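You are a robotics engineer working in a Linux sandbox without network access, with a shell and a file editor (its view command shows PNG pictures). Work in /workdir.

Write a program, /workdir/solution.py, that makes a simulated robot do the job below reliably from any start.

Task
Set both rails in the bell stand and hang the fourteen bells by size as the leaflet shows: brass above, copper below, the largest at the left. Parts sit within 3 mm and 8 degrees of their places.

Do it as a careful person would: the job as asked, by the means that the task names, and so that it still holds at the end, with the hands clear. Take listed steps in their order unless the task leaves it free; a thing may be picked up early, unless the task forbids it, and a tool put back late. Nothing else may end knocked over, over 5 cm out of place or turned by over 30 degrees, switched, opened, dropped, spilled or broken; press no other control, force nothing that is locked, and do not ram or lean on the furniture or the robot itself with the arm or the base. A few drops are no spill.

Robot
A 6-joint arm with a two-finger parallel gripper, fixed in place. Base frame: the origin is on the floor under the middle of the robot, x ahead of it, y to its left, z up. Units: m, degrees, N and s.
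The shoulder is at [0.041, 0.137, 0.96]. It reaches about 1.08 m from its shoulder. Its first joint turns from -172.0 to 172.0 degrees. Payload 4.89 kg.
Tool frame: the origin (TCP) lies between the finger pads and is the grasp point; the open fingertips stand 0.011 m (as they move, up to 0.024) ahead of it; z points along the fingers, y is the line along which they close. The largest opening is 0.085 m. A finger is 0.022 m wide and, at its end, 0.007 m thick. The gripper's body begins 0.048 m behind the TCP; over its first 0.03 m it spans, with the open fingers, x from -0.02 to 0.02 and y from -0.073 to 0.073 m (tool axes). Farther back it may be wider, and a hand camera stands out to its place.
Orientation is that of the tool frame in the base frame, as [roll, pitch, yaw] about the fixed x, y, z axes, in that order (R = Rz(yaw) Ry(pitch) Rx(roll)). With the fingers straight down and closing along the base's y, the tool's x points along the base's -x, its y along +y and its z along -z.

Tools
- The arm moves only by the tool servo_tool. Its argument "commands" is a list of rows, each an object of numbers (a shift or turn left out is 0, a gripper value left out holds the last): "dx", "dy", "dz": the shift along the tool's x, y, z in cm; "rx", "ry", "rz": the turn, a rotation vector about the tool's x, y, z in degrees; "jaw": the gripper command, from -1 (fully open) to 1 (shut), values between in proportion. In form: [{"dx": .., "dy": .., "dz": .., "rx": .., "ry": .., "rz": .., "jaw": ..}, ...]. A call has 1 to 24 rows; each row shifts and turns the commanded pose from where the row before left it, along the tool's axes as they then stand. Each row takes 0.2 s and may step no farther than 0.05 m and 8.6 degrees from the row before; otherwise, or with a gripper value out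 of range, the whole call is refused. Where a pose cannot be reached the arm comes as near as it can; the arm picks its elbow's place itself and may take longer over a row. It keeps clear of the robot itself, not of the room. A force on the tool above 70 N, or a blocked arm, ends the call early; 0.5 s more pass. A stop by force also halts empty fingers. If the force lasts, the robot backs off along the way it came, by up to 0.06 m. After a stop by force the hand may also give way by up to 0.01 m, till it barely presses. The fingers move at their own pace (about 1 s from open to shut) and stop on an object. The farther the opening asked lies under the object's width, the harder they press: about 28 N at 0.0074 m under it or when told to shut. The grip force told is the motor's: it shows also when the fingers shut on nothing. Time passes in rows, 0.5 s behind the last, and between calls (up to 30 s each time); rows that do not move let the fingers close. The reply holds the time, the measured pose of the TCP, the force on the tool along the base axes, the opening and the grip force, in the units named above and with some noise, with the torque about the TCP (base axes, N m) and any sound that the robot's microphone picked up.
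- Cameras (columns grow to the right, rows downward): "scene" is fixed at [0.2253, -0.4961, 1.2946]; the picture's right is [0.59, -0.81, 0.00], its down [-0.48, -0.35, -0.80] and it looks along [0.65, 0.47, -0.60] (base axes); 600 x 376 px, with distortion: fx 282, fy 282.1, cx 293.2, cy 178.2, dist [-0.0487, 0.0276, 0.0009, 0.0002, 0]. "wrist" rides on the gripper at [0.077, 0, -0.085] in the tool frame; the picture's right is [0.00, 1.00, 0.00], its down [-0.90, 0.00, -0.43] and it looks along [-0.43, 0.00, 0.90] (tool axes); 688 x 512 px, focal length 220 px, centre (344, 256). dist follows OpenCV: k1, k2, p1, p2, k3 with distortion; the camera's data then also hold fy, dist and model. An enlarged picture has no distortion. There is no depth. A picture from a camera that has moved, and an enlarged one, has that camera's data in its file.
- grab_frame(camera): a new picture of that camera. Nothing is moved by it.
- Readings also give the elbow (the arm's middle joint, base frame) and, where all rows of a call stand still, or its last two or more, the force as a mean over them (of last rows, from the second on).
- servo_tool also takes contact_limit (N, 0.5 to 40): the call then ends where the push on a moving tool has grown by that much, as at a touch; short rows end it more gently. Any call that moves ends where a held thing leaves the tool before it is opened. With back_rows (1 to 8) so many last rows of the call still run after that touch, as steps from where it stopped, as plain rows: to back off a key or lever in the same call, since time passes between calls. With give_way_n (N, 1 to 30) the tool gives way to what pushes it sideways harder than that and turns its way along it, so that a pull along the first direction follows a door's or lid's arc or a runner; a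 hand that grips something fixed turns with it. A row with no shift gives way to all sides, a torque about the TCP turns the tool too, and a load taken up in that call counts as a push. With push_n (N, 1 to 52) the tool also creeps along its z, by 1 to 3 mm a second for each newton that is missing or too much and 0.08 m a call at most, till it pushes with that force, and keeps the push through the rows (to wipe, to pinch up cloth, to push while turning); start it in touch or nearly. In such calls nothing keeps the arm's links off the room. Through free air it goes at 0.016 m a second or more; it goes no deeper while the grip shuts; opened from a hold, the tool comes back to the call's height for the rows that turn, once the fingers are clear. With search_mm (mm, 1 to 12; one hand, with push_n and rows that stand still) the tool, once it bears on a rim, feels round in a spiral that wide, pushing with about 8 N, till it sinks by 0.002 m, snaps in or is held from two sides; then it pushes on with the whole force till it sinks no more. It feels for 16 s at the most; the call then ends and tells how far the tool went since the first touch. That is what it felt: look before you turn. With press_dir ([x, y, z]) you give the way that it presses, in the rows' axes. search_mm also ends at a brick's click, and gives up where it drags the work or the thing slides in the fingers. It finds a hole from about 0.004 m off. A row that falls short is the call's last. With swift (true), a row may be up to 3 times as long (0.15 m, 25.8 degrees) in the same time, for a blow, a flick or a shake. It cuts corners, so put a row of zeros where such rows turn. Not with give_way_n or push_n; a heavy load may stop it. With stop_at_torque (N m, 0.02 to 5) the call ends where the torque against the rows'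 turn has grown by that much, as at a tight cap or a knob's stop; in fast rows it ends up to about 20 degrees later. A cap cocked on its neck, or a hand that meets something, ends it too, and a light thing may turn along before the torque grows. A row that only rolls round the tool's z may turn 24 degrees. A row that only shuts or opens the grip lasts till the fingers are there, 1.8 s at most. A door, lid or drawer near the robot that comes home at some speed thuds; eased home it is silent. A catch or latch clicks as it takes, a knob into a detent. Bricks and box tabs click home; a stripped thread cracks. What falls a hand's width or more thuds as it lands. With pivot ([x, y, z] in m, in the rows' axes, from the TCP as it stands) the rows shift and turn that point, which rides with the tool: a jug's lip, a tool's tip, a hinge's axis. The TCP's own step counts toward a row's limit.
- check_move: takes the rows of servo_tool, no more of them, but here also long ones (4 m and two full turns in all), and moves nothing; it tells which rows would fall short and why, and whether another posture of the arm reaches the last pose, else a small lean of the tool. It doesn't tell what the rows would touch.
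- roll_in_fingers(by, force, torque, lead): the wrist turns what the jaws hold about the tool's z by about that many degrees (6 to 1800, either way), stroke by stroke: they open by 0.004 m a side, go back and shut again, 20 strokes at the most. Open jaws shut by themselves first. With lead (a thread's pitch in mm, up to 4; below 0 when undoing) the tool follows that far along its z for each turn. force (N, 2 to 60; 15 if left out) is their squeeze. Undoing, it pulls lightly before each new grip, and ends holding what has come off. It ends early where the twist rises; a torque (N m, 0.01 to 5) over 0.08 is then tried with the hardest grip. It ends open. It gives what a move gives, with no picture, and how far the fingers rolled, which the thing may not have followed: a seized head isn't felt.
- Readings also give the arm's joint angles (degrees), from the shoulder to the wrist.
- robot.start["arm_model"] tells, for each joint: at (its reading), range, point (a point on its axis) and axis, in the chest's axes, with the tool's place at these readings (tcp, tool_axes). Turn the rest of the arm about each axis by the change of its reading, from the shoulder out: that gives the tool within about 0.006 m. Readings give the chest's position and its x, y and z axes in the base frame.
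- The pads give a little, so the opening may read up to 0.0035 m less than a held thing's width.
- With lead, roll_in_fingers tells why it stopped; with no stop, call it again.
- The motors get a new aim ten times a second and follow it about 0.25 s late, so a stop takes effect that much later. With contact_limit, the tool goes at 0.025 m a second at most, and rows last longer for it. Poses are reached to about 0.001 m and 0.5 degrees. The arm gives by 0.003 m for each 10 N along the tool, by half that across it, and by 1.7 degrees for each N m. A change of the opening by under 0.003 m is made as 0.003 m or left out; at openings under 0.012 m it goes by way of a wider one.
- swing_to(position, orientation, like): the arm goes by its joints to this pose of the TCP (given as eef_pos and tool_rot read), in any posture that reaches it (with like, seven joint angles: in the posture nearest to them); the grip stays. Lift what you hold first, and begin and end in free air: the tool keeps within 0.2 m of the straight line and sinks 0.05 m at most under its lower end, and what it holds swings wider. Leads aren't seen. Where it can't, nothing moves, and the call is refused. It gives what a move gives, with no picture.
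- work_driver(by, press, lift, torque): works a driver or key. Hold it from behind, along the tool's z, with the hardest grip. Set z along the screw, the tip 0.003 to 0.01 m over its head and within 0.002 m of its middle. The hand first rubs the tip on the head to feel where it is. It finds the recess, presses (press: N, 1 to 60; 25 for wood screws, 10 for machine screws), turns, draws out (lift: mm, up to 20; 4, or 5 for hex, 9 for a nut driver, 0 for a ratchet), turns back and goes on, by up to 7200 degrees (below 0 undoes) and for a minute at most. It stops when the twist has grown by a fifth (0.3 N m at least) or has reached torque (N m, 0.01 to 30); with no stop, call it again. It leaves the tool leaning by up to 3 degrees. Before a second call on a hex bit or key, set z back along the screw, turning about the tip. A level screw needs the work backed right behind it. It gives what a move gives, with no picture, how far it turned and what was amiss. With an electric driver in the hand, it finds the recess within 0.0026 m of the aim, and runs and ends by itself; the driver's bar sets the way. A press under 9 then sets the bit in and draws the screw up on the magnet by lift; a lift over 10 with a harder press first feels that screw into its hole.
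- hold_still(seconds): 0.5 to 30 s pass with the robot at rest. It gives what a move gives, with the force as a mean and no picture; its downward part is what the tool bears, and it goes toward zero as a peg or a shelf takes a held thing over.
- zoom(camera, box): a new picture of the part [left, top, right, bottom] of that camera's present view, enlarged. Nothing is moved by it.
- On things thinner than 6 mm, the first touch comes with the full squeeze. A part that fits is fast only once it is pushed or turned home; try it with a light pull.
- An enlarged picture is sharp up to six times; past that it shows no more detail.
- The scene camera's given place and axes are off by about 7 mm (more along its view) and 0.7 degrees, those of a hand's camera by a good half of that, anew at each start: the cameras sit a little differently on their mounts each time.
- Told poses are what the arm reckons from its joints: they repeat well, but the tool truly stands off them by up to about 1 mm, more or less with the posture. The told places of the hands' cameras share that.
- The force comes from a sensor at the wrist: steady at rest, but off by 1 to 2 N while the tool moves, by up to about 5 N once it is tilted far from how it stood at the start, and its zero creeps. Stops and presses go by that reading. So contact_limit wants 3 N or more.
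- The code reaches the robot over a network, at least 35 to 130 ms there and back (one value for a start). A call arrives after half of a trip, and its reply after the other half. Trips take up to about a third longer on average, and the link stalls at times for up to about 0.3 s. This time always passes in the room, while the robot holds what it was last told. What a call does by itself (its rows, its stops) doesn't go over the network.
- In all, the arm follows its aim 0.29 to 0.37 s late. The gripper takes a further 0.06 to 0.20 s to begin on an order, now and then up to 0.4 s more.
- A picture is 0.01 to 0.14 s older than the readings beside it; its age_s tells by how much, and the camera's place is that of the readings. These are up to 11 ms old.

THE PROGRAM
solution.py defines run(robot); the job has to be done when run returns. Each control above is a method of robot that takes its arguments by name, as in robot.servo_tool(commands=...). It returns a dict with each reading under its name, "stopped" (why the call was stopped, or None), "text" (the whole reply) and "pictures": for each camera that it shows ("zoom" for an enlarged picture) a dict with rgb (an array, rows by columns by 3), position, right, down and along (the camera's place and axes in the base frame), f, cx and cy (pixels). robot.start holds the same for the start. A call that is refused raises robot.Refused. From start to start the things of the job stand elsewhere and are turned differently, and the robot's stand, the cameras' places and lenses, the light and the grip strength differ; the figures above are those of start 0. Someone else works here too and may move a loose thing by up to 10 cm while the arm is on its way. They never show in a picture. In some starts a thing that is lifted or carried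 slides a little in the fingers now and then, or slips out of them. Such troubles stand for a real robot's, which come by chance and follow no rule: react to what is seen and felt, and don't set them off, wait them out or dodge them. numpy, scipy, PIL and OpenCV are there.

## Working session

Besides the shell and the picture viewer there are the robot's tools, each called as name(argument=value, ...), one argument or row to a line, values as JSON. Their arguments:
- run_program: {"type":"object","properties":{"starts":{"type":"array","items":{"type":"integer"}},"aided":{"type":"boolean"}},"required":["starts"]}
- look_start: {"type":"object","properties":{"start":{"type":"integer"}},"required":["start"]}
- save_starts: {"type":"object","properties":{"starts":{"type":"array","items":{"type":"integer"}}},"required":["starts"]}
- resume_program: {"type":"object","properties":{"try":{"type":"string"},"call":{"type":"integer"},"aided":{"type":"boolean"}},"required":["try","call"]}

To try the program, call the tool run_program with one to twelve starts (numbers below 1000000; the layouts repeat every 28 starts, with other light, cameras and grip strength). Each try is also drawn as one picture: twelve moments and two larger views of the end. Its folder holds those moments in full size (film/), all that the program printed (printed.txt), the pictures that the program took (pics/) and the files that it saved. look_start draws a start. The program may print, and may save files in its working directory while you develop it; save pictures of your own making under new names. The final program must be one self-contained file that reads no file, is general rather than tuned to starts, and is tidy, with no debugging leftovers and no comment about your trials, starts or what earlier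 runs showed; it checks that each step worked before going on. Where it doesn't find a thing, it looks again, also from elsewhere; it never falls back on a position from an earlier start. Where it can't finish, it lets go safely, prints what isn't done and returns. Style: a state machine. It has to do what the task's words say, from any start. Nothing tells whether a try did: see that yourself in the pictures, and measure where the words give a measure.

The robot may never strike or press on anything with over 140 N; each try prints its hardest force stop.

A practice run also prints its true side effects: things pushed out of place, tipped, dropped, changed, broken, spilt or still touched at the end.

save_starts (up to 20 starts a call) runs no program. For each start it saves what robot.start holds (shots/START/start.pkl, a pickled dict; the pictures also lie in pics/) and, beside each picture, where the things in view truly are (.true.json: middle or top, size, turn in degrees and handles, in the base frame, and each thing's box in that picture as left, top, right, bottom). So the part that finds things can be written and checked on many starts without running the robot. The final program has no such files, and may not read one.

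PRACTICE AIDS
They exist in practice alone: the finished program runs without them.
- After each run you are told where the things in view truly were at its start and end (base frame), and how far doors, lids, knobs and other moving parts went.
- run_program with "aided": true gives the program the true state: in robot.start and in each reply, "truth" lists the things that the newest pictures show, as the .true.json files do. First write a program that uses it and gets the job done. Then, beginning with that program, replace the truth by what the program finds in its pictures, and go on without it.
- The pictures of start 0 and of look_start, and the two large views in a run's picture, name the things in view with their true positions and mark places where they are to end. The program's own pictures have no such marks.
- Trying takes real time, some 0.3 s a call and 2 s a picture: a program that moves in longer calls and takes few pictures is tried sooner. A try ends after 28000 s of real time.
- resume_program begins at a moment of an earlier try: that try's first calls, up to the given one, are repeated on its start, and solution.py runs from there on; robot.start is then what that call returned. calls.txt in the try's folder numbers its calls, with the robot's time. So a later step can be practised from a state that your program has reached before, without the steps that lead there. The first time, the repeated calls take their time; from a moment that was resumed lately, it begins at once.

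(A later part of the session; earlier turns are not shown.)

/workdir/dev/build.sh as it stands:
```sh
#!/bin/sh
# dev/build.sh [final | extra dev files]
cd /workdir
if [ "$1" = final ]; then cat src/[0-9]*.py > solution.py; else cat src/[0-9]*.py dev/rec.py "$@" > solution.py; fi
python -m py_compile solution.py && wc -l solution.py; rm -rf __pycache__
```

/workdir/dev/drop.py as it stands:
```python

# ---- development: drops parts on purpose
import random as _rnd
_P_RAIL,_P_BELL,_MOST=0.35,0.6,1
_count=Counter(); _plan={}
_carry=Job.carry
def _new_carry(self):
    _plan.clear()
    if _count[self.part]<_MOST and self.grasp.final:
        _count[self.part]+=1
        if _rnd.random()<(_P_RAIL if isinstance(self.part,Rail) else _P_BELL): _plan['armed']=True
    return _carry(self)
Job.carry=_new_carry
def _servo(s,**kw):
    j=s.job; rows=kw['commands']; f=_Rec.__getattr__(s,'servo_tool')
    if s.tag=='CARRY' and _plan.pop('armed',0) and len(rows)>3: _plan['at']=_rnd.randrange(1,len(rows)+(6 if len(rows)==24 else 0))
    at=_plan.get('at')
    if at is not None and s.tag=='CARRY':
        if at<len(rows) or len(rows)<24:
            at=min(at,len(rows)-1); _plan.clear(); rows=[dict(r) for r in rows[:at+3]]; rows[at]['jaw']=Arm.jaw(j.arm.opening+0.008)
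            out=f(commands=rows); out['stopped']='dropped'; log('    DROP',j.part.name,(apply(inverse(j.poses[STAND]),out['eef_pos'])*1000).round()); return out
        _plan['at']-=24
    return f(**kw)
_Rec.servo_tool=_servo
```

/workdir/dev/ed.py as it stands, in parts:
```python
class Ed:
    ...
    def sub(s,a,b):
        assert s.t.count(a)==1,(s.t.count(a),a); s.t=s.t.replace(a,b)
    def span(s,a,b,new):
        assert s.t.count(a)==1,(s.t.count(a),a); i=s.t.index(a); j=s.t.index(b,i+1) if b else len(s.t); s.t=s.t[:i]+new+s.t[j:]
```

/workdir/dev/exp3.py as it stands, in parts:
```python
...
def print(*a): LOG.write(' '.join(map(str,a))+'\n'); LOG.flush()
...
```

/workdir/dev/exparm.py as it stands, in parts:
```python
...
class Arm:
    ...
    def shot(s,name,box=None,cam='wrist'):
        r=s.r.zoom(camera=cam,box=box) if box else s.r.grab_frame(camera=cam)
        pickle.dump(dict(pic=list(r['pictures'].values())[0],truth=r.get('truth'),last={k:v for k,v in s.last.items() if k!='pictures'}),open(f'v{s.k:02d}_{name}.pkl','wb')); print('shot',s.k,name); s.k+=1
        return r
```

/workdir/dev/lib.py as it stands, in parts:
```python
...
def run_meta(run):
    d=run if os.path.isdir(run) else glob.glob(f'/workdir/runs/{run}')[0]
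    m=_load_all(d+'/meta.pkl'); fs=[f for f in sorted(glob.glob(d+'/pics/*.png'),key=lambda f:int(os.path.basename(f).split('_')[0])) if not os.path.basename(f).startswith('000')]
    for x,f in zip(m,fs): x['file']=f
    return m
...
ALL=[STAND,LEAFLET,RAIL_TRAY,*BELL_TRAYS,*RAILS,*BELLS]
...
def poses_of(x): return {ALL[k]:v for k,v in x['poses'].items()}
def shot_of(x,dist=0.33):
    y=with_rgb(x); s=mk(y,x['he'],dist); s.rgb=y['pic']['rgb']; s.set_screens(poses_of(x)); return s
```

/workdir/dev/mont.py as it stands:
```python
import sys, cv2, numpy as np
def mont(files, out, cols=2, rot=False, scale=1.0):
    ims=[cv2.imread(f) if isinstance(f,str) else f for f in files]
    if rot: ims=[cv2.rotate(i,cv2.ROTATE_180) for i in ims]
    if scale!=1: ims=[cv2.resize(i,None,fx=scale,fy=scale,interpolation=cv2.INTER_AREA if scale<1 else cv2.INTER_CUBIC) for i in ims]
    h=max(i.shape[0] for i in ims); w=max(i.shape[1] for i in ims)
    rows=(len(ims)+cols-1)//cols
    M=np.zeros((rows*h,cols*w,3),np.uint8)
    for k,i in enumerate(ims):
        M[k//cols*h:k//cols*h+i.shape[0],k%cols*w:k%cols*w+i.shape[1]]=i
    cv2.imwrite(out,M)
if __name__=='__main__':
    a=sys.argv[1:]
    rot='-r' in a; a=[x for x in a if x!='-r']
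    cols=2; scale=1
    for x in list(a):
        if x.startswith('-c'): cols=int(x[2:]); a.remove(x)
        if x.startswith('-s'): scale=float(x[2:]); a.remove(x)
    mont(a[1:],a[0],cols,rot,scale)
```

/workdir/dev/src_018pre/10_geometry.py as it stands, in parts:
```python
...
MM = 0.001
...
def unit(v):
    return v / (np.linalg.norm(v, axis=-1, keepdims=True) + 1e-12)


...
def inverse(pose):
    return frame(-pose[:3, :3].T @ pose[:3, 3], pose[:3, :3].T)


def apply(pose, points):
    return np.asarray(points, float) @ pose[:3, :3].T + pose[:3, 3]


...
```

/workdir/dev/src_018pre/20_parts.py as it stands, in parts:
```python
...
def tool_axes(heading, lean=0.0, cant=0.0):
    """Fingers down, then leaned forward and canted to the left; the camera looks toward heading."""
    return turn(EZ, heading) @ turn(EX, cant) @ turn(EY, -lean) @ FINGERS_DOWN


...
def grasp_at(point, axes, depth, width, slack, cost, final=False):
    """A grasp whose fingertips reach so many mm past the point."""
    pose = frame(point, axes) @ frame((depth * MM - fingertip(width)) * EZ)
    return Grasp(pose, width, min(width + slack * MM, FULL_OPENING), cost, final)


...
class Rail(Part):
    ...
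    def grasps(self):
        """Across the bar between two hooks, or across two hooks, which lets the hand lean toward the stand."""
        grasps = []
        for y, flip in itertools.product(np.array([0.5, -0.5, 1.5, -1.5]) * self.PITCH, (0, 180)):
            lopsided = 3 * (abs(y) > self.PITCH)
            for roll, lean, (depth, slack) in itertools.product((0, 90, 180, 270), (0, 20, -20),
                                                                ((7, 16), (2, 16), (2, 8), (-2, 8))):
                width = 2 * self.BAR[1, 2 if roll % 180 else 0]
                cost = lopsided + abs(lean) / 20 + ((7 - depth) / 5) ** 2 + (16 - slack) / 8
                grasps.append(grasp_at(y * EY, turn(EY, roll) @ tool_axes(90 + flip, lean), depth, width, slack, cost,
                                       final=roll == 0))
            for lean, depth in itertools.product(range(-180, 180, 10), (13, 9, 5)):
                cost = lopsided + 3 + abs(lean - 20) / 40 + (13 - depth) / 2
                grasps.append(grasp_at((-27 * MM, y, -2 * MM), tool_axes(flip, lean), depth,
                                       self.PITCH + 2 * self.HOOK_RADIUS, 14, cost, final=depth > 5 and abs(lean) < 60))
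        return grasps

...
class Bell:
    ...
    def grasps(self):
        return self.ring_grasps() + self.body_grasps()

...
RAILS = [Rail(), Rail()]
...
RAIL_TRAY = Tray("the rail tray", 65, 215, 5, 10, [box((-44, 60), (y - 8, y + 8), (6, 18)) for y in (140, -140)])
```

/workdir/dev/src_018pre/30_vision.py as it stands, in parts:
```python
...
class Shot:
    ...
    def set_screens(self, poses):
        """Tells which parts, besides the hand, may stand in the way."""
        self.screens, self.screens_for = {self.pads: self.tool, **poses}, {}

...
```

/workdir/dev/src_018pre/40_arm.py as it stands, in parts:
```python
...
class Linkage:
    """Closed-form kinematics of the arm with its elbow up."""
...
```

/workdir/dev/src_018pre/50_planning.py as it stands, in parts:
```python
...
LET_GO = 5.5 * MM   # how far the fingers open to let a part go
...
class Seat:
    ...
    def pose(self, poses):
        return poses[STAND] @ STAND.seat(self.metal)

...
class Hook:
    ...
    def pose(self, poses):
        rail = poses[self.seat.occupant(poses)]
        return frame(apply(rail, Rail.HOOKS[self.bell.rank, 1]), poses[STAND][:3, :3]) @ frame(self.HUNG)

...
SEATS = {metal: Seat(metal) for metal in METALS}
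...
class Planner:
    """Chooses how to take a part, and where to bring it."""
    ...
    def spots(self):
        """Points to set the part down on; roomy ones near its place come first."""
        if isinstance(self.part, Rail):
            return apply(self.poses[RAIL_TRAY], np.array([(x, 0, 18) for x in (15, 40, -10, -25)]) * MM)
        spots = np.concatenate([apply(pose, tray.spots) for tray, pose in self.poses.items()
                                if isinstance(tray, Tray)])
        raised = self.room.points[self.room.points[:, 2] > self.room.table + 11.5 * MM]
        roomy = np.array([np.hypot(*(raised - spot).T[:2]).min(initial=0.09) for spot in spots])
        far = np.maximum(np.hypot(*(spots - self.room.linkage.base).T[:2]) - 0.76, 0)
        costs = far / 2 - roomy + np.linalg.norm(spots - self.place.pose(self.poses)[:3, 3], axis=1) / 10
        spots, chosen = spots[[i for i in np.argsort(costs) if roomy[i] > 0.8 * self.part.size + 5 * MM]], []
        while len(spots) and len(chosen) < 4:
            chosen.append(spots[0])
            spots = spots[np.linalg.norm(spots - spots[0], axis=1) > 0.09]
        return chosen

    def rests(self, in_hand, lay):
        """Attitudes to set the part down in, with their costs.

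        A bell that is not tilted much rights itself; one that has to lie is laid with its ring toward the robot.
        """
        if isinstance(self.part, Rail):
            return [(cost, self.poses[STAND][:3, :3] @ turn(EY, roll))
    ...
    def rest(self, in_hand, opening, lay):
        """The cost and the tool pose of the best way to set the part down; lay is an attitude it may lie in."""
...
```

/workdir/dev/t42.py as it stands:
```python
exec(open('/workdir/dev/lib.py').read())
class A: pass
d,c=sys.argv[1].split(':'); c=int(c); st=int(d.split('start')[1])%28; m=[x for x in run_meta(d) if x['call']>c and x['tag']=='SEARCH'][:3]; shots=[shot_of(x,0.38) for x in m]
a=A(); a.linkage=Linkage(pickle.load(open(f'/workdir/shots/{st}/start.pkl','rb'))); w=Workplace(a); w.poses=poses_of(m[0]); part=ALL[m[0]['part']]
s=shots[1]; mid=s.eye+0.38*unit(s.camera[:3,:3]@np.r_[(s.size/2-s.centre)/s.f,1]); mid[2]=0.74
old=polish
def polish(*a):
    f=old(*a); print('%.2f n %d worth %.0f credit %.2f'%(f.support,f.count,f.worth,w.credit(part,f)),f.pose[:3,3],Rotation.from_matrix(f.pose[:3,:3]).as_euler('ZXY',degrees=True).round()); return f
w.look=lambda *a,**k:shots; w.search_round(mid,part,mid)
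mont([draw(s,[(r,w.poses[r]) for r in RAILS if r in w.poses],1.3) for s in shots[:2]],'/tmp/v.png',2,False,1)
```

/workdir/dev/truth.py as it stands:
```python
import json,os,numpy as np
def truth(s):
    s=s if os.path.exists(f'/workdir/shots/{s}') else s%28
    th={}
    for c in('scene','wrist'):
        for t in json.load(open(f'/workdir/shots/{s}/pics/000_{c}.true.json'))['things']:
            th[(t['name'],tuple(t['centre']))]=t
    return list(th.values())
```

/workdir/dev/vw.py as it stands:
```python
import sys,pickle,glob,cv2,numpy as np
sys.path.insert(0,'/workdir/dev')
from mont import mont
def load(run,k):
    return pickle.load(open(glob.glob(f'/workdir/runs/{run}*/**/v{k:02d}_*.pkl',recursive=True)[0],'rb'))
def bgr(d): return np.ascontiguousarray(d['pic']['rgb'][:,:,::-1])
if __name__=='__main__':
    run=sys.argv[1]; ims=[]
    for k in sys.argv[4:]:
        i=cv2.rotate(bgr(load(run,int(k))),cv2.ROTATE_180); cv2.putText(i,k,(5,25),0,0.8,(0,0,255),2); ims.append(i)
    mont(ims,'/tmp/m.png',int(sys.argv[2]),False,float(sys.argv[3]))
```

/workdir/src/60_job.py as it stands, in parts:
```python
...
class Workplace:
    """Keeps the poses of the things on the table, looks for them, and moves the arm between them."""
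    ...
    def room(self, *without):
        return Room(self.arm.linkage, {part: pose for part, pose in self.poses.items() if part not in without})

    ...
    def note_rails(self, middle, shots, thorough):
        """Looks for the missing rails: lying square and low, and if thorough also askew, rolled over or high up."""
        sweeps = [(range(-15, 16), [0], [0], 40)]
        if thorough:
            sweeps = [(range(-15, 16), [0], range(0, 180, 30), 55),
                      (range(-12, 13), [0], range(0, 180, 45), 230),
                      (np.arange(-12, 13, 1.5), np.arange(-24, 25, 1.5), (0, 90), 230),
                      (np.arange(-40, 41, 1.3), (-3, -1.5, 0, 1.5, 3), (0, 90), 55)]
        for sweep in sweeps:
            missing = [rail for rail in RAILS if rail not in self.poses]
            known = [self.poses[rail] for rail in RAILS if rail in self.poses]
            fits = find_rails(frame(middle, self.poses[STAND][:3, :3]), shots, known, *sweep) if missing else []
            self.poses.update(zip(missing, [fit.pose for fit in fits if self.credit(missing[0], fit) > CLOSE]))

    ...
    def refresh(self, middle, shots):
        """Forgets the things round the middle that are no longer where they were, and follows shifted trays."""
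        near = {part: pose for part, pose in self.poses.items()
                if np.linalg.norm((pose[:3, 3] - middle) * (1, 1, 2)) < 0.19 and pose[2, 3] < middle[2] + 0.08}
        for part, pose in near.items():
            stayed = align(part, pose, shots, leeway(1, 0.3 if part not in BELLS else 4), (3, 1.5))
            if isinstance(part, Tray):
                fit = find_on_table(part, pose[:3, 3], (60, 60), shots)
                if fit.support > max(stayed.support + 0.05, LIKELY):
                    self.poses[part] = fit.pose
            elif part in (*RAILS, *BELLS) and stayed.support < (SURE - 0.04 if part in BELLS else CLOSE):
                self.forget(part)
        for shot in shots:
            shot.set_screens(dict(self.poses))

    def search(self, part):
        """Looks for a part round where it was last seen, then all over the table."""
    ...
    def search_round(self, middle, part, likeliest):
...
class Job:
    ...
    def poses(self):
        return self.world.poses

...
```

View /tmp/v.png

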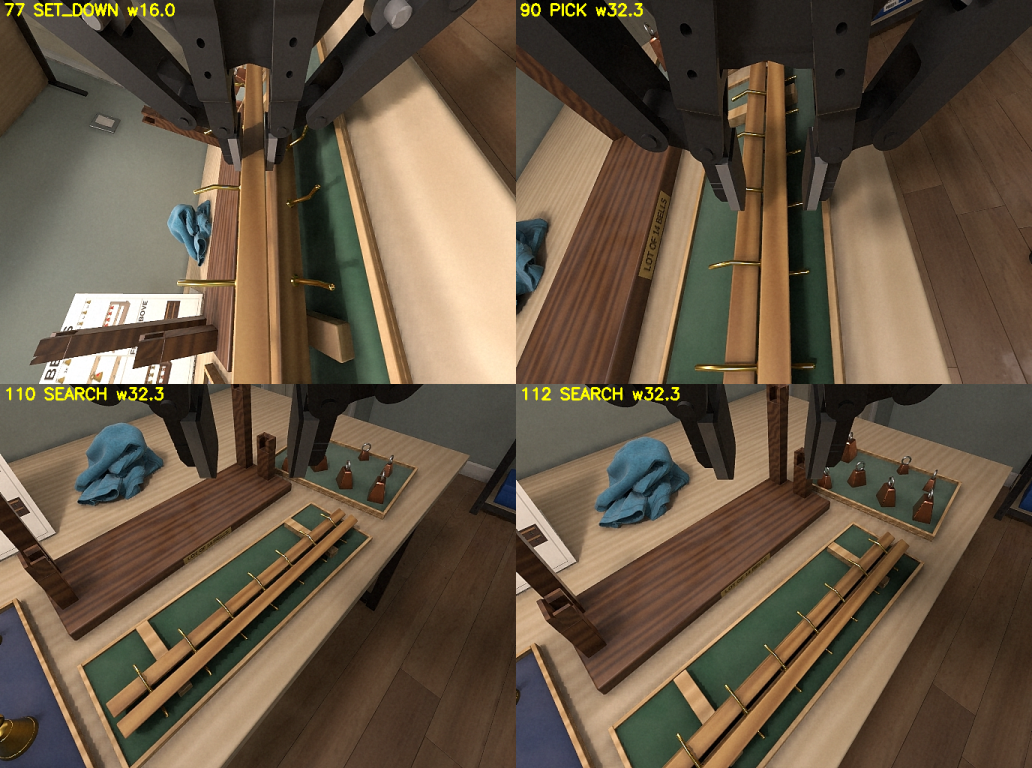

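```bash
cd /workdir; export OMP_NUM_THREADS=1; python dev/t42.py 018_start25:62 | sort -u | sort -k5 -n -r | head -8; python - <<'E'
exec(open('/workdir/dev/lib.py').read())
for x in run_meta('018_start25'):
    if x['call'] in (56,71,90,101,106,112,118,124): print(x['call'],[(t['centre'],t['tilt']) for t in x['truth'] if t['name']=='hook rail'],[P[:3,3].round(3).tolist() for p,P in poses_of(x).items() if p in RAILS])
E
```

```text
0.64 n 835 worth 326 credit 0.64 [0.7797 0.0401 0.7862] [ -33.   -4. -175.]
0.64 n 835 worth 325 credit 0.64 [0.7797 0.0402 0.7864] [ -33.   -4. -175.]
0.64 n 835 worth 325 credit 0.64 [0.7797 0.0402 0.7863] [ -33.   -4. -175.]
0.61 n 705 worth 257 credit 0.61 [0.7344 0.0527 0.7702] [-2. -0. -3.]
0.60 n 720 worth 255 credit 0.60 [0.7345 0.0526 0.7705] [-2. -0. -4.]
0.61 n 699 worth 250 credit 0.61 [0.7345 0.0527 0.7702] [-2. -0. -3.]
0.61 n 673 worth 244 credit 0.61 [0.7344 0.0526 0.7699] [-2. -0. -2.]
0.61 n 661 worth 237 credit 0.61 [0.7344 0.0526 0.7699] [-2. -0. -2.]
56 [([0.717, 0.053, 0.769], 0), ([0.786, 0.061, 0.8], 97)] [[0.734, 0.053, 0.769]]
71 [([0.717, 0.053, 0.769], 0), ([0.795, 0.031, 0.784], 172)] [[0.734, 0.053, 0.769]]
90 [([0.722, 0.053, 0.762], 32), ([0.732, 0.052, 0.778], 157)] []
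101 [([0.723, 0.053, 0.765], 22), ([0.732, 0.052, 0.778], 158)] []
106 [([0.723, 0.053, 0.765], 22), ([0.732, 0.052, 0.778], 158)] []
112 [([0.723, 0.053, 0.765], 22), ([0.732, 0.052, 0.778], 158)] [[0.715, 0.052, 0.773]]
118 [([0.723, 0.053, 0.765], 22), ([0.732, 0.052, 0.778], 158)] [[0.715, 0.052, 0.773]]
124 [([0.723, 0.053, 0.765], 22), ([0.732, 0.052, 0.778], 158)] [[0.715, 0.052, 0.773]]
```

View /tmp/v.png

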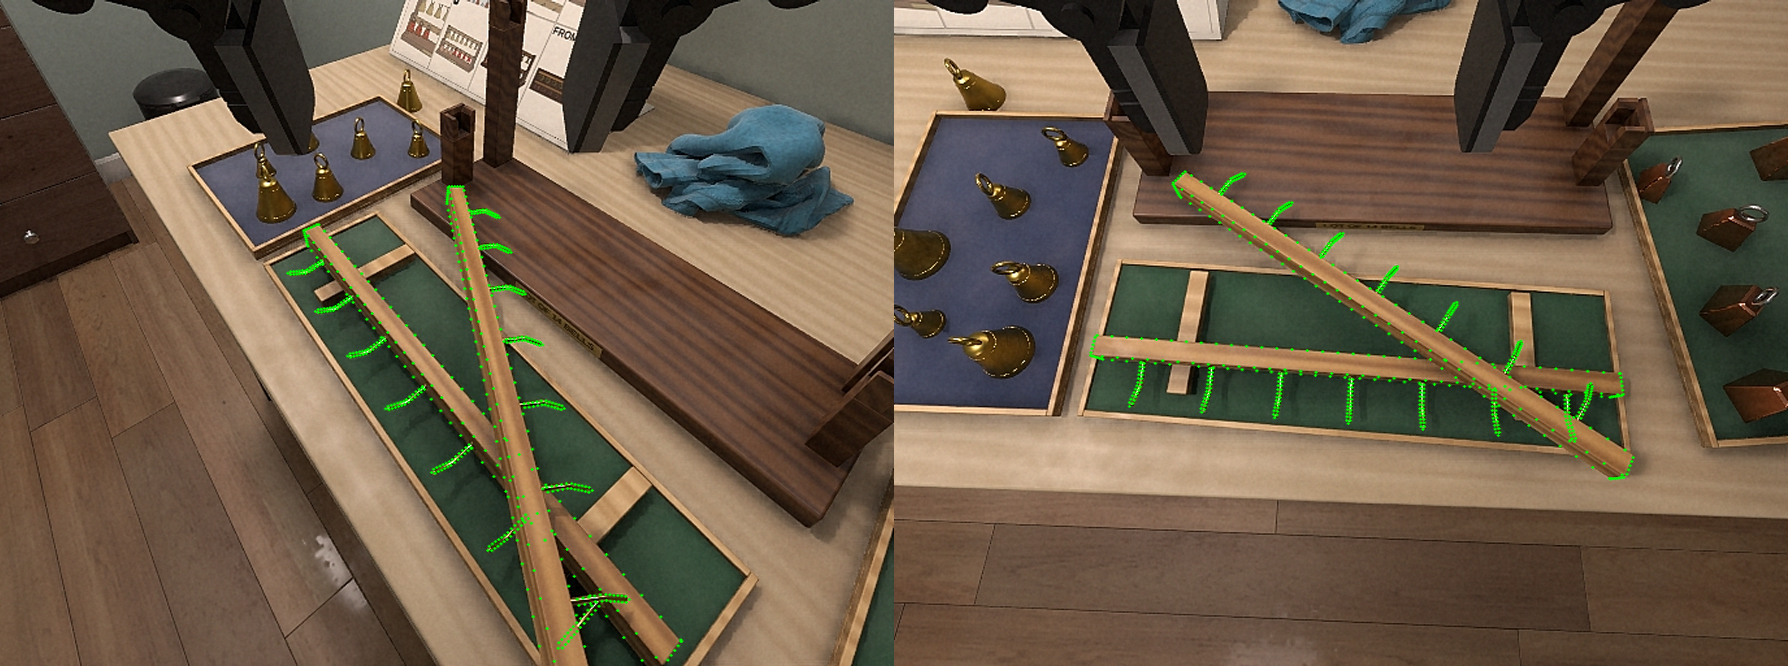

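```bash
cd /workdir; export OMP_NUM_THREADS=1; PYTHONPATH=dev python - <<'E'
from ed import Ed
with Ed('src/50_planning.py') as e:
    e.span('''        if isinstance(self.part, Rail):
            return apply(self.poses[RAIL_TRAY], np.array''','        while len(spots) and len(chosen)','''        raised = self.room.points[self.room.points[:, 2] > self.room.table + 11.5 * MM]

        def space(spot):
            return np.hypot(*(raised - spot).T[:2]).min(initial=0.09)

        def cost(spot):
            far = max(np.hypot(*(spot - self.room.linkage.base)[:2]) - 0.76, 0)
            return far / 2 - space(spot) + np.linalg.norm(spot - self.place.pose(self.poses)[:3, 3]) / 10

        if isinstance(self.part, Rail):
            spots = apply(self.poses[RAIL_TRAY], np.array([(x, 0, 18) for x in (15, 40, 48, -10, -25)]) * MM)
            return [spot for spot in spots if space(spot) > 22 * MM]
        spots = [spot for tray, pose in self.poses.items() if isinstance(tray, Tray)
                 for spot in apply(pose, tray.spots) if space(spot) > 0.8 * self.part.size + 5 * MM]
        spots, chosen = np.array(sorted(spots, key=cost)), []
''')
with Ed('src/20_parts.py') as e:
    e.span('            for lean, depth in itertools.product(range(-180, 180, 10), (13, 9, 5)):','        return grasps','''            for lean, (x, z, depth) in itertools.product(range(-180, 180, 10),
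                                                         ((-27, -2, 13), (-27, -2, 9), (-27, -2, 5), (-40, 2, 4))):
                cost = lopsided + 3 + abs(lean - 20) / 40 + (13 - depth) / 2
                grasps.append(grasp_at((x * MM, y, z * MM), tool_axes(flip, lean), depth, over_hooks, 14, cost,
                                       final=depth > 5 and abs(lean) < 60))
''')
    e.sub('''        grasps = []
        for y, flip in''','''        grasps, over_hooks = [], self.PITCH + 2 * self.HOOK_RADIUS
        for y, flip in''')
with Ed('src/60_job.py') as e:
    e.sub('''            missing = [rail for rail in RAILS if rail not in self.poses]
            known =''','''            for shot in shots:
                shot.set_screens(self.poses)
            missing = [rail for rail in RAILS if rail not in self.poses]
            known =''')
    e.sub("shot.set_screens(dict(self.poses))","shot.set_screens(self.poses)")
E
cat > dev/t44.py <<'E'
exec(open('/workdir/dev/lib.py').read())
class A: pass
for a in sys.argv[1:]:
    d,c=a.split(':'); c=int(c); st=int(d.split('start')[1])%28; m=[x for x in run_meta(d) if x['call']>c and x['tag']=='SEARCH'][:3]; shots=[shot_of(x,0.38) for x in m]
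    o=A(); o.linkage=Linkage(pickle.load(open(f'/workdir/shots/{st}/start.pkl','rb'))); w=Workplace(o); w.poses=poses_of(m[0]); part=ALL[m[0]['part']]
    s=shots[1]; mid=s.eye+0.38*unit(s.camera[:3,:3]@np.r_[(s.size/2-s.centre)/s.f,1]); mid[2]=0.74
    w.look=lambda *a,**k:shots; w.search_round(mid,part,mid)
    for r in RAILS:
        if r in w.poses:
            P=w.poses[r]; pl=Planner(o.linkage,w.poses,r,SEATS['brass']); G=list(itertools.islice(pl.grasps([]),2))
            print(a,P[:3,3],Rotation.from_matrix(P[:3,:3]).as_euler('ZXY',degrees=True).round(),len(pl.spots))
            for g in G:
                c,t=pl.rest(inverse(g.pose),g.width+LET_GO,P[:3,:3])
                print('    ',round(g.cost,1),g.final,round(g.width*1000),(P@g.pose)[:3,2].round(2),'rest',round(c,1),t is not None and (t@inverse(g.pose))[:3,3])
E
python dev/t44.py 018_start25:62 018_start25:81 018_start25:93
```

```text
018_start25:62 [0.7797 0.0401 0.7862] [ -33.   -4. -175.] 2
     6.2 False 59 [-0.52  0.26 -0.81] rest 10.0 [0.7864 0.0502 0.7764]
     6.2 False 59 [-0.52  0.26 -0.81] rest 10.0 [0.7864 0.0502 0.7761]
018_start25:62 [0.7339 0.0527 0.769 ] [-2. -0.  0.] 2
     3.0 True 59 [ 0.34 -0.02 -0.94] rest inf False
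     3.0 True 59 [ 0.34 -0.02 -0.94] rest inf False
018_start25:81 [0.7145 0.0523 0.7728] [ -1.  -0. 157.] 2
     9.8 False 59 [-0.73  0.01 -0.68] rest 10.0 [0.7864 0.0502 0.7675]
     10.0 False 59 [-0.6   0.01 -0.8 ] rest 10.0 [0.7864 0.0502 0.7675]
018_start25:81 [0.7368 0.0524 0.7713] [ -1.  -0. -31.] 2
     8.0 False 59 [ 0.51 -0.02 -0.86] rest 3.0 [0.7864 0.0502 0.773 ]
     8.0 False 59 [ 0.51 -0.02 -0.86] rest 3.0 [0.7864 0.0502 0.773 ]
018_start25:93 [0.7153 0.0524 0.7723] [ -1.  -0. 157.] 2
     9.8 False 59 [-0.73  0.01 -0.69] rest 10.0 [0.7864 0.0502 0.7675]
     10.0 False 59 [-0.6   0.01 -0.8 ] rest 10.0 [0.7864 0.0502 0.7675]
018_start25:93 [0.7388 0.0523 0.7714] [ -1.  -0. -23.] 2
     8.0 False 59 [ 0.89 -0.02 -0.45] rest 2.0 [0.7944 0.0499 0.7954]
     8.0 False 59 [ 0.89 -0.02 -0.45] rest 2.0 [0.7864 0.0502 0.7957]
```

```bash
cd /workdir; cat dev/brief.py; dev/build.sh dev/drop.py
```

```text
# brief log: only the unusual lines
import sys,re,glob
for r in sys.argv[1:]:
  for d in sorted(glob.glob(f'/workdir/runs/{r}') or glob.glob(f'/workdir/runs/{r}*')):
    L=open(d+'/log.txt').read().splitlines(); print('==',d.split('/')[-1]); sup={}
    for i,l in enumerate(L):
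        w=l.split()
        m=re.search(r'sup (\d\.\d+)',l)
        if m: sup.setdefault(w[0] if w[0]!='polish' else w[1],[]).append(float(m[1]))
        odd=(w[0] in('SEARCH','SET_DOWN','END','FOLLOWED','searched','no','[call','CLEAR','STUCK','DROP') or 'Error' in l or 'File' in l
             or (w[0]=='checked' and 'True' not in l) or (w[0]=='grasp' and (float(w[2])>0.8 or w[-1]!='CARRY')) or (w[0]=='on_table' and float(re.search(r' (\d\.\d\d) ',l)[1])<0.42))
        if odd: print(' '.join(w)[:150].replace('stopped in ','').replace('the force on the tool changed','TOUCH').replace('the held thing left the tool; ','LEFT'))
    print('   sup min/med:',' '.join('%s %.2f/%.2f'%(k,min(v),sorted(v)[len(v)//2]) for k,v in sup.items() if k in('confirm','measure_bell','track_stand','measure_rail','find_stand')))
2012 solution.py
```

run_program(
  starts=[26,25,17,20,18,6],
  aided=true,
)

```text
start 26: the program ran to its end; ended at 1552 s after 760 calls; force stops 0; side effects: none; picture: runs/019_start26/film.png
truly, at the start (base frame, m): bell stand middle [0.786, -0.059, 0.845], turned -92.0 degrees; hook rail middle [0.556, -0.068, 0.769], turned -90.0 degrees; hook rail middle [0.616, -0.069, 0.769], turned -90.0 degrees; brass cone bell middle [0.681, 0.364, 0.779], turned -92.0 degrees; brass cone bell middle [0.609, 0.278, 0.778], turned 164.0 degrees; brass cone bell middle [0.867, 0.343, 0.77], turned -125.0 degrees; brass cone bell middle [0.676, 0.244, 0.774], turned -92.0 degrees; brass cone bell middle [0.707, 0.305, 0.772], turned 90.0 degrees; brass cone bell middle [0.787, 0.245, 0.77], turned -92.0 degrees; brass cone bell middle [0.595, 0.352, 0.768], turned -92.0 degrees; copper cow bell middle [0.76, -0.479, 0.779], turned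 -144.0 degrees; copper cow bell middle [0.595, -0.378, 0.777], turned 169.0 degrees; copper cow bell middle [0.653, -0.373, 0.775], turned 116.0 degrees; copper cow bell middle [0.73, -0.412, 0.773], turned -90.0 degrees; copper cow bell middle [0.759, -0.35, 0.771], turned -39.0 degrees; copper cow bell middle [0.59, -0.457, 0.769], turned -90.0 degrees
truly, at the end (base frame, m): bell stand middle [0.786, -0.059, 0.845], turned -92.0 degrees; hook rail middle [0.753, -0.058, 0.836], turned -92.0 degrees; hook rail middle [0.818, -0.06, 0.936], turned -92.0 degrees; brass cone bell middle [0.815, 0.108, 0.902], turned 87.0 degrees; brass cone bell middle [0.814, 0.052, 0.904], turned 88.0 degrees; brass cone bell middle [0.812, -0.004, 0.906], turned -93.0 degrees; brass cone bell middle [0.811, -0.06, 0.908], turned -93.0 degrees; brass cone bell middle [0.809, -0.116, 0.91], turned -92.0 degrees; brass cone bell middle [0.764, -0.153, 0.768], turned 171.0 degrees; brass cone bell middle [0.806, -0.228, 0.913], turned -91.0 degrees; copper cow bell middle [0.75, 0.11, 0.803], turned -92.0 degrees; copper cow bell middle [0.748, 0.054, 0.805], turned 90.0 degrees; copper cow bell middle [0.746, -0.002, 0.807], turned 91.0 degrees; copper cow bell middle [0.745, -0.058, 0.809], turned -94.0 degrees; copper cow bell middle [0.743, -0.114, 0.811], turned -93.0 degrees; copper cow bell middle [0.741, -0.17, 0.813], turned 87.0 degrees
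PICK: there is no way to grasp brass bell 6
PICK: there is no way to grasp brass bell 6
PICK: there is no way to grasp brass bell 6
PICK: there is no way to grasp brass bell 6
PICK: there is no way to grasp brass bell 6
PICK: there is no way to grasp brass bell 6
PICK: there is no way to grasp brass bell 6
Not done: brass bell 6

start 25: the program ran to its end; ended at 1501 s after 764 calls; force stops 0; side effects: none; picture: runs/019_start25/film.png
truly, at the start (base frame, m): bell stand middle [0.935, 0.04, 0.845], turned -90.0 degrees; hook rail middle [0.717, 0.053, 0.769], turned -92.0 degrees; hook rail middle [0.777, 0.051, 0.769], turned -92.0 degrees; brass cone bell middle [0.825, 0.452, 0.779], turned -90.0 degrees; brass cone bell middle [0.74, 0.347, 0.778], turned -90.0 degrees; brass cone bell middle [1.004, 0.453, 0.77], turned 31.0 degrees; brass cone bell middle [0.801, 0.338, 0.774], turned -73.0 degrees; brass cone bell middle [0.879, 0.383, 0.772], turned 28.0 degrees; brass cone bell middle [0.935, 0.337, 0.77], turned -90.0 degrees; brass cone bell middle [0.762, 0.422, 0.768], turned 41.0 degrees; copper cow bell middle [0.941, -0.359, 0.779], turned -85.0 degrees; copper cow bell middle [0.724, -0.276, 0.777], turned 112.0 degrees; copper cow bell middle [0.794, -0.268, 0.775], turned -45.0 degrees; copper cow bell middle [0.867, -0.282, 0.773], turned 61.0 degrees; copper cow bell middle [0.913, -0.228, 0.771], turned -24.0 degrees; copper cow bell middle [0.746, -0.366, 0.769], turned -85.0 degrees
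truly, at the end (base frame, m): bell stand middle [0.934, 0.04, 0.845], turned -90.0 degrees; hook rail middle [0.902, 0.041, 0.836], turned -90.0 degrees; hook rail middle [0.967, 0.04, 0.936], turned -90.0 degrees; brass cone bell middle [0.959, 0.208, 0.902], turned -88.0 degrees; brass cone bell middle [0.96, 0.152, 0.904], turned -89.0 degrees; brass cone bell middle [0.959, 0.096, 0.906], turned -90.0 degrees; brass cone bell middle [0.959, 0.04, 0.908], turned 89.0 degrees; brass cone bell middle [0.959, -0.016, 0.91], turned 90.0 degrees; brass cone bell middle [0.959, -0.072, 0.912], turned 89.0 degrees; brass cone bell middle [0.96, -0.128, 0.914], turned 90.0 degrees; copper cow bell middle [0.895, 0.209, 0.803], turned -91.0 degrees; copper cow bell middle [0.894, 0.153, 0.805], turned 90.0 degrees; copper cow bell middle [0.894, 0.097, 0.807], turned -87.0 degrees; copper cow bell middle [0.893, 0.041, 0.809], turned -90.0 degrees; copper cow bell middle [0.894, -0.015, 0.811], turned 89.0 degrees; copper cow bell middle [0.894, -0.071, 0.812], turned 89.0 degrees
Both rails are set and all fourteen bells hang.

start 17: the program ran to its end; ended at 1679 s after 724 calls; force stops 0; side effects: none; picture: runs/019_start17/film.png
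truly, at the start (base frame, m): bell stand middle [0.842, 0.001, 0.845], turned -88.0 degrees; hook rail middle [0.605, 0.002, 0.769], turned -88.0 degrees; hook rail middle [0.665, 0.004, 0.769], turned -88.0 degrees; brass cone bell middle [0.694, 0.427, 0.779], turned 14.0 degrees; brass cone bell middle [0.638, 0.308, 0.778], turned -86.0 degrees; brass cone bell middle [0.843, 0.398, 0.776], turned 97.0 degrees; brass cone bell middle [0.724, 0.298, 0.774], turned -86.0 degrees; brass cone bell middle [0.775, 0.362, 0.772], turned -86.0 degrees; brass cone bell middle [0.81, 0.315, 0.77], turned -65.0 degrees; brass cone bell middle [0.63, 0.412, 0.768], turned -2.0 degrees; copper cow bell middle [0.835, -0.417, 0.779], turned -90.0 degrees; copper cow bell middle [0.64, -0.317, 0.777], turned -90.0 degrees; copper cow bell middle [0.754, -0.29, 0.775], turned -151.0 degrees; copper cow bell middle [0.78, -0.362, 0.773], turned -90.0 degrees; copper cow bell middle [0.835, -0.307, 0.771], turned -90.0 degrees; copper cow bell middle [0.64, -0.407, 0.769], turned -90.0 degrees
truly, at the end (base frame, m): bell stand middle [0.842, 0.001, 0.845], turned -88.0 degrees; hook rail middle [0.81, 0.001, 0.836], turned -88.0 degrees; hook rail middle [0.875, 0.003, 0.936], turned -88.0 degrees; brass cone bell middle [0.862, 0.17, 0.902], turned 92.0 degrees; brass cone bell middle [0.864, 0.114, 0.904], turned 91.0 degrees; brass cone bell middle [0.865, 0.058, 0.906], turned 91.0 degrees; brass cone bell middle [0.867, 0.002, 0.908], turned 92.0 degrees; brass cone bell middle [0.868, -0.054, 0.91], turned -88.0 degrees; brass cone bell middle [0.87, -0.11, 0.912], turned -88.0 degrees; brass cone bell middle [0.874, -0.166, 0.914], turned 92.0 degrees; copper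 cow bell middle [0.797, 0.168, 0.803], turned -91.0 degrees; copper cow bell middle [0.799, 0.112, 0.805], turned 94.0 degrees; copper cow bell middle [0.801, 0.056, 0.807], turned -88.0 degrees; copper cow bell middle [0.802, 0.001, 0.809], turned -88.0 degrees; copper cow bell middle [0.804, -0.056, 0.811], turned -89.0 degrees; copper cow bell middle [0.805, -0.111, 0.812], turned -90.0 degrees
SEARCH: brass bell 2 was not found
PICK: there is no way to grasp copper bell 7
PICK: there is no way to grasp copper bell 7
PICK: there is no way to grasp copper bell 7
PICK: there is no way to grasp copper bell 7
Both rails are set and all fourteen bells hang.

start 20: the program ran to its end; ended at 1330 s after 708 calls; force stops 0; side effects: none; picture: runs/019_start20/film.png
truly, at the start (base frame, m): bell stand middle [0.896, -0.018, 0.845], turned -90.0 degrees; hook rail middle [0.657, -0.021, 0.769], turned -87.0 degrees; hook rail middle [0.717, -0.017, 0.769], turned -87.0 degrees; brass cone bell middle [0.756, 0.388, 0.779], turned 40.0 degrees; brass cone bell middle [0.69, 0.297, 0.778], turned -90.0 degrees; brass cone bell middle [0.885, 0.397, 0.776], turned -90.0 degrees; brass cone bell middle [0.799, 0.283, 0.774], turned 133.0 degrees; brass cone bell middle [0.83, 0.342, 0.772], turned -90.0 degrees; brass cone bell middle [0.885, 0.287, 0.77], turned -90.0 degrees; brass cone bell middle [0.69, 0.387, 0.768], turned -90.0 degrees; copper cow bell middle [0.901, -0.377, 0.779], turned 0.0 degrees; copper cow bell middle [0.705, -0.327, 0.777], turned 2.0 degrees; copper cow bell middle [0.78, -0.331, 0.775], turned 35.0 degrees; copper cow bell middle [0.83, -0.362, 0.773], turned -90.0 degrees; copper cow bell middle [0.873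, -0.293, 0.771], turned -108.0 degrees; copper cow bell middle [0.706, -0.419, 0.769], turned -139.0 degrees
truly, at the end (base frame, m): bell stand middle [0.896, -0.018, 0.845], turned -90.0 degrees; hook rail middle [0.863, -0.018, 0.836], turned -90.0 degrees; hook rail middle [0.928, -0.018, 0.936], turned -90.0 degrees; brass cone bell middle [0.92, 0.15, 0.902], turned 90.0 degrees; brass cone bell middle [0.921, 0.094, 0.904], turned -91.0 degrees; brass cone bell middle [0.92, 0.038, 0.906], turned -88.0 degrees; brass cone bell middle [0.92, -0.018, 0.908], turned 89.0 degrees; brass cone bell middle [0.92, -0.074, 0.91], turned 93.0 degrees; brass cone bell middle [0.921, -0.13, 0.912], turned -90.0 degrees; brass cone bell middle [0.921, -0.186, 0.913], turned 90.0 degrees; copper cow bell middle [0.855, 0.15, 0.803], turned 90.0 degrees; copper cow bell middle [0.855, 0.094, 0.805], turned 89.0 degrees; copper cow bell middle [0.855, 0.038, 0.807], turned 90.0 degrees; copper cow bell middle [0.857, -0.018, 0.809], turned -89.0 degrees; copper cow bell middle [0.855, -0.074, 0.811], turned -92.0 degrees; copper cow bell middle [0.857, -0.13, 0.813], turned 90.0 degrees
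solution.py:1951: UserWarning: Gimbal lock detected. Setting third angle to zero since it is not possible to uniquely determine all angles.
  r=old(self,*a,**k); after(self,r,*a,**k); return r
Both rails are set and all fourteen bells hang.

start 18: the program ran to its end; ended at 1329 s after 693 calls; force stops 0; side effects: none; picture: runs/019_start18/film.png
truly, at the start (base frame, m): bell stand middle [0.885, -0.057, 0.845], turned -86.0 degrees; hook rail middle [0.652, -0.069, 0.769], turned -89.0 degrees; hook rail middle [0.712, -0.068, 0.769], turned -89.0 degrees; brass cone bell middle [0.715, 0.332, 0.779], turned 74.0 degrees; brass cone bell middle [0.691, 0.251, 0.778], turned -93.0 degrees; brass cone bell middle [0.863, 0.34, 0.776], turned 178.0 degrees; brass cone bell middle [0.747, 0.242, 0.774], turned 7.0 degrees; brass cone bell middle [0.833, 0.289, 0.772], turned -93.0 degrees; brass cone bell middle [0.861, 0.23, 0.77], turned -149.0 degrees; brass cone bell middle [0.605, 0.356, 0.751], turned 0.0 degrees; copper cow bell middle [0.885, -0.465, 0.779], turned -86.0 degrees; copper cow bell middle [0.719, -0.387, 0.777], turned -16.0 degrees; copper cow bell middle [0.768, -0.358, 0.775], turned -86.0 degrees; copper cow bell middle [0.827, -0.414, 0.773], turned -86.0 degrees; copper cow bell middle [0.874, -0.372, 0.771], turned -140.0 degrees; copper cow bell middle [0.687, -0.453, 0.769], turned 25.0 degrees
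truly, at the end (base frame, m): bell stand middle [0.885, -0.057, 0.845], turned -86.0 degrees; hook rail middle [0.852, -0.059, 0.836], turned -86.0 degrees; hook rail middle [0.917, -0.054, 0.936], turned -86.0 degrees; brass cone bell middle [0.896, 0.113, 0.902], turned -85.0 degrees; brass cone bell middle [0.901, 0.057, 0.904], turned 95.0 degrees; brass cone bell middle [0.905, 0.001, 0.906], turned -86.0 degrees; brass cone bell middle [0.909, -0.054, 0.908], turned 94.0 degrees; brass cone bell middle [0.915, -0.11, 0.91], turned -86.0 degrees; brass cone bell middle [0.86, -0.205, 0.768], turned -129.0 degrees; brass cone bell middle [0.924, -0.222, 0.914], turned -86.0 degrees; copper cow bell middle [0.832, 0.107, 0.803], turned -88.0 degrees; copper cow bell middle [0.837, 0.052, 0.805], turned 93.0 degrees; copper cow bell middle [0.841, -0.004, 0.807], turned -88.0 degrees; copper cow bell middle [0.845, -0.06, 0.809], turned -85.0 degrees; copper cow bell middle [0.849, -0.116, 0.811], turned -86.0 degrees; copper cow bell middle [0.854, -0.172, 0.813], turned 92.0 degrees
PICK: there is no way to grasp brass bell 6
PICK: there is no way to grasp brass bell 6
PICK: there is no way to grasp brass bell 6
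PICK: there is no way to grasp brass bell 6
PICK: there is no way to grasp brass bell 6
PICK: there is no way to grasp brass bell 6
PICK: there is no way to grasp brass bell 6
Not done: brass bell 6

start 6: the program ran to its end; ended at 1370 s after 706 calls; force stops 0; side effects: none; picture: runs/019_start6/film.png
truly, at the start (base frame, m): bell stand middle [0.885, 0.04, 0.845], turned -90.0 degrees; hook rail middle [0.636, 0.007, 0.76], turned -94.0 degrees; hook rail middle [0.727, 0.04, 0.769], turned -90.0 degrees; brass cone bell middle [0.789, 0.463, 0.779], turned 164.0 degrees; brass cone bell middle [0.705, 0.37, 0.778], turned -42.0 degrees; brass cone bell middle [0.962, 0.422, 0.77], turned -169.0 degrees; brass cone bell middle [0.775, 0.332, 0.774], turned -90.0 degrees; brass cone bell middle [0.83, 0.392, 0.772], turned -90.0 degrees; brass cone bell middle [0.885, 0.337, 0.77], turned -90.0 degrees; brass cone bell middle [0.666, 0.446, 0.768], turned -180.0 degrees; copper cow bell middle [0.885, -0.367, 0.779], turned -90.0 degrees; copper cow bell middle [0.675, -0.281, 0.777], turned 149.0 degrees; copper cow bell middle [0.751, -0.267, 0.775], turned -40.0 degrees; copper cow bell middle [0.83, -0.312, 0.773], turned -90.0 degrees; copper cow bell middle [0.908, -0.283, 0.771], turned -10.0 degrees; copper cow bell middle [0.666, -0.35, 0.769], turned 44.0 degrees
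truly, at the end (base frame, m): bell stand middle [0.884, 0.04, 0.845], turned -90.0 degrees; hook rail middle [0.917, 0.041, 0.936], turned -90.0 degrees; hook rail middle [0.852, 0.041, 0.836], turned -90.0 degrees; brass cone bell middle [0.909, 0.209, 0.902], turned -89.0 degrees; brass cone bell middle [0.909, 0.153, 0.904], turned 89.0 degrees; brass cone bell middle [0.909, 0.097, 0.906], turned -90.0 degrees; brass cone bell middle [0.91, 0.041, 0.908], turned -91.0 degrees; brass cone bell middle [0.909, -0.016, 0.91], turned -92.0 degrees; brass cone bell middle [0.909, -0.071, 0.912], turned 89.0 degrees; brass cone bell middle [0.909, -0.127, 0.913], turned 90.0 degrees; copper cow bell middle [0.843, 0.208, 0.803], turned -91.0 degrees; copper cow bell middle [0.844, 0.153, 0.805], turned 90.0 degrees; copper cow bell middle [0.845, 0.097, 0.807], turned -90.0 degrees; copper cow bell middle [0.845, 0.041, 0.809], turned -90.0 degrees; copper cow bell middle [0.844, -0.015, 0.811], turned 89.0 degrees; copper cow bell middle [0.844, -0.071, 0.813], turned 87.0 degrees
solution.py:1951: UserWarning: Gimbal lock detected. Setting third angle to zero since it is not possible to uniquely determine all angles.
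  r=old(self,*a,**k); after(self,r,*a,**k); return r
PICK: there is no way to grasp copper bell 5
Both rails are set and all fourteen bells hang.
```

```bash
cd /workdir; export OMP_NUM_THREADS=1; grep -c DROP runs/019*/log.txt | tr '\n' ' '; for s in 26 18; do grep -e 'brass bell 6' runs/019_start$s/log.txt | grep -v -e polish -e refresh -e confirm | cut -c1-120 | head -12; done; grep -e 'copper bell 7' -e 'brass bell 2' runs/019_start17/log.txt | grep -e DROP -e searched -e STUCK -e ^PICK -e ^SEARCH| cut -c1-100; grep -e 'copper bell 5' runs/019_start6/log.txt | grep -e DROP -e searched -e STUCK -e ^PICK| cut -c1-100
```

```text
runs/019_start17/log.txt:9 runs/019_start18/log.txt:6 runs/019_start20/log.txt:8 runs/019_start25/log.txt:13 runs/019_start26/log.txt:10 runs/019_start6/log.txt:10     found brass bell 6 (0.7864 0.2449 0.7828 | 0 0 -3) ERR [-0.6 -0.  -0.4] yaw -1 tilt 0/0
PICK brass bell 6 call 313 t 610.9 real 628 cpu 84
CARRY brass bell 6 call 319 t 624.4 real 637 cpu 84
    DROP brass bell 6 [ -35. -112.  212.]
SEARCH brass bell 6 call 323 t 635.1 real 647 cpu 84
    searched brass bell 6 (0.7608 -0.1650 0.7644 | -165 74 96)
PICK brass bell 6 call 335 t 651.1 real 668 cpu 90
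    STUCK PICK there is no way to grasp brass bell 6
SEARCH brass bell 6 call 335 t 651.1 real 669 cpu 92
    searched brass bell 6 (0.7609 -0.1652 0.7643 | -165 74 96)
PICK brass bell 6 call 347 t 671.7 real 696 cpu 98
    STUCK PICK there is no way to grasp brass bell 6
    found brass bell 6 (0.8610 0.2318 0.7847 | -0 -0 119) ERR [0.1 1.8 1.5] yaw -2 tilt 0/0
PICK brass bell 6 call 245 t 460.0 real 484 cpu 59
CARRY brass bell 6 call 251 t 474.6 real 495 cpu 59
    DROP brass bell 6 [ -36. -113.  210.]
SEARCH brass bell 6 call 255 t 485.3 real 506 cpu 59
    searched brass bell 6 (0.8693 -0.2120 0.7652 | -162 73 158)
PICK brass bell 6 call 267 t 501.1 real 527 cpu 66
    STUCK PICK there is no way to grasp brass bell 6
SEARCH brass bell 6 call 267 t 501.1 real 529 cpu 68
    searched brass bell 6 (0.8694 -0.2120 0.7651 | -162 73 158)
PICK brass bell 6 call 279 t 523.0 real 557 cpu 75
    STUCK PICK there is no way to grasp brass bell 6
PICK brass bell 2 call 110 t 223.6 real 258 cpu 57
    DROP brass bell 2 [-180.  146.  100.]
SEARCH brass bell 2 call 119 t 240.6 real 272 cpu 57
    searched brass bell 2 False
    STUCK SEARCH brass bell 2 was not found
PICK copper bell 7 call 532 t 1274.7 real 1729 cpu 662
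    DROP copper bell 7 [-175. -167.   77.]
SEARCH copper bell 7 call 541 t 1292.3 real 1742 cpu 662
    searched copper bell 7 (0.6423 -0.2282 0.7446 | -155 82 29)
PICK copper bell 7 call 553 t 1322.1 real 1780 cpu 680
    STUCK PICK there is no way to grasp copper bell 7
SEARCH copper bell 7 call 553 t 1322.1 real 1781 cpu 681
    searched copper bell 7 (0.6420 -0.2281 0.7449 | -171 82 13)
PICK copper bell 7 call 565 t 1354.2 real 1819 cpu 699
    STUCK PICK there is no way to grasp copper bell 7
SEARCH copper bell 7 call 565 t 1354.2 real 1820 cpu 700
    searched copper bell 7 (0.6421 -0.2282 0.7447 | -158 83 26)
PICK copper bell 7 call 577 t 1386.2 real 1857 cpu 717
    STUCK PICK there is no way to grasp copper bell 7
SEARCH copper bell 7 call 577 t 1386.2 real 1858 cpu 718
    searched copper bell 7 (0.6420 -0.2281 0.7451 | -169 82 15)
PICK copper bell 7 call 589 t 1418.0 real 1896 cpu 736
    STUCK PICK there is no way to grasp copper bell 7
SEARCH copper bell 7 call 589 t 1418.0 real 1897 cpu 737
    searched copper bell 7 (0.6419 -0.2282 0.7452 | -169 82 15)
PICK copper bell 7 call 601 t 1450.8 real 1937 cpu 755
SEARCH brass bell 2 call 620 t 1481.4 real 1967 cpu 758
    searched brass bell 2 (0.6852 0.1660 0.7567 | 106 36 15)
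PICK brass bell 2 call 632 t 1514.0 real 2010 cpu 776
PICK brass bell 2 call 651 t 1551.5 real 2045 cpu 778
PICK copper bell 7 call 670 t 1588.5 real 2077 cpu 779
PICK copper bell 7 call 689 t 1622.4 real 2109 cpu 782
PICK copper bell 5 call 533 t 1040.4 real 1008 cpu 129
    DROP copper bell 5 [-99. -54. 113.]
    searched copper bell 5 (0.8440 0.1428 0.8133 | 0 0 90)
PICK copper bell 5 call 550 t 1075.0 real 1036 cpu 132
    STUCK PICK there is no way to grasp copper bell 5
    searched copper bell 5 (0.7615 -0.0154 0.7528 | 11 89 -169)
PICK copper bell 5 call 562 t 1111.8 real 1084 cpu 152
PICK copper bell 5 call 581 t 1148.3 real 1118 cpu 155
```

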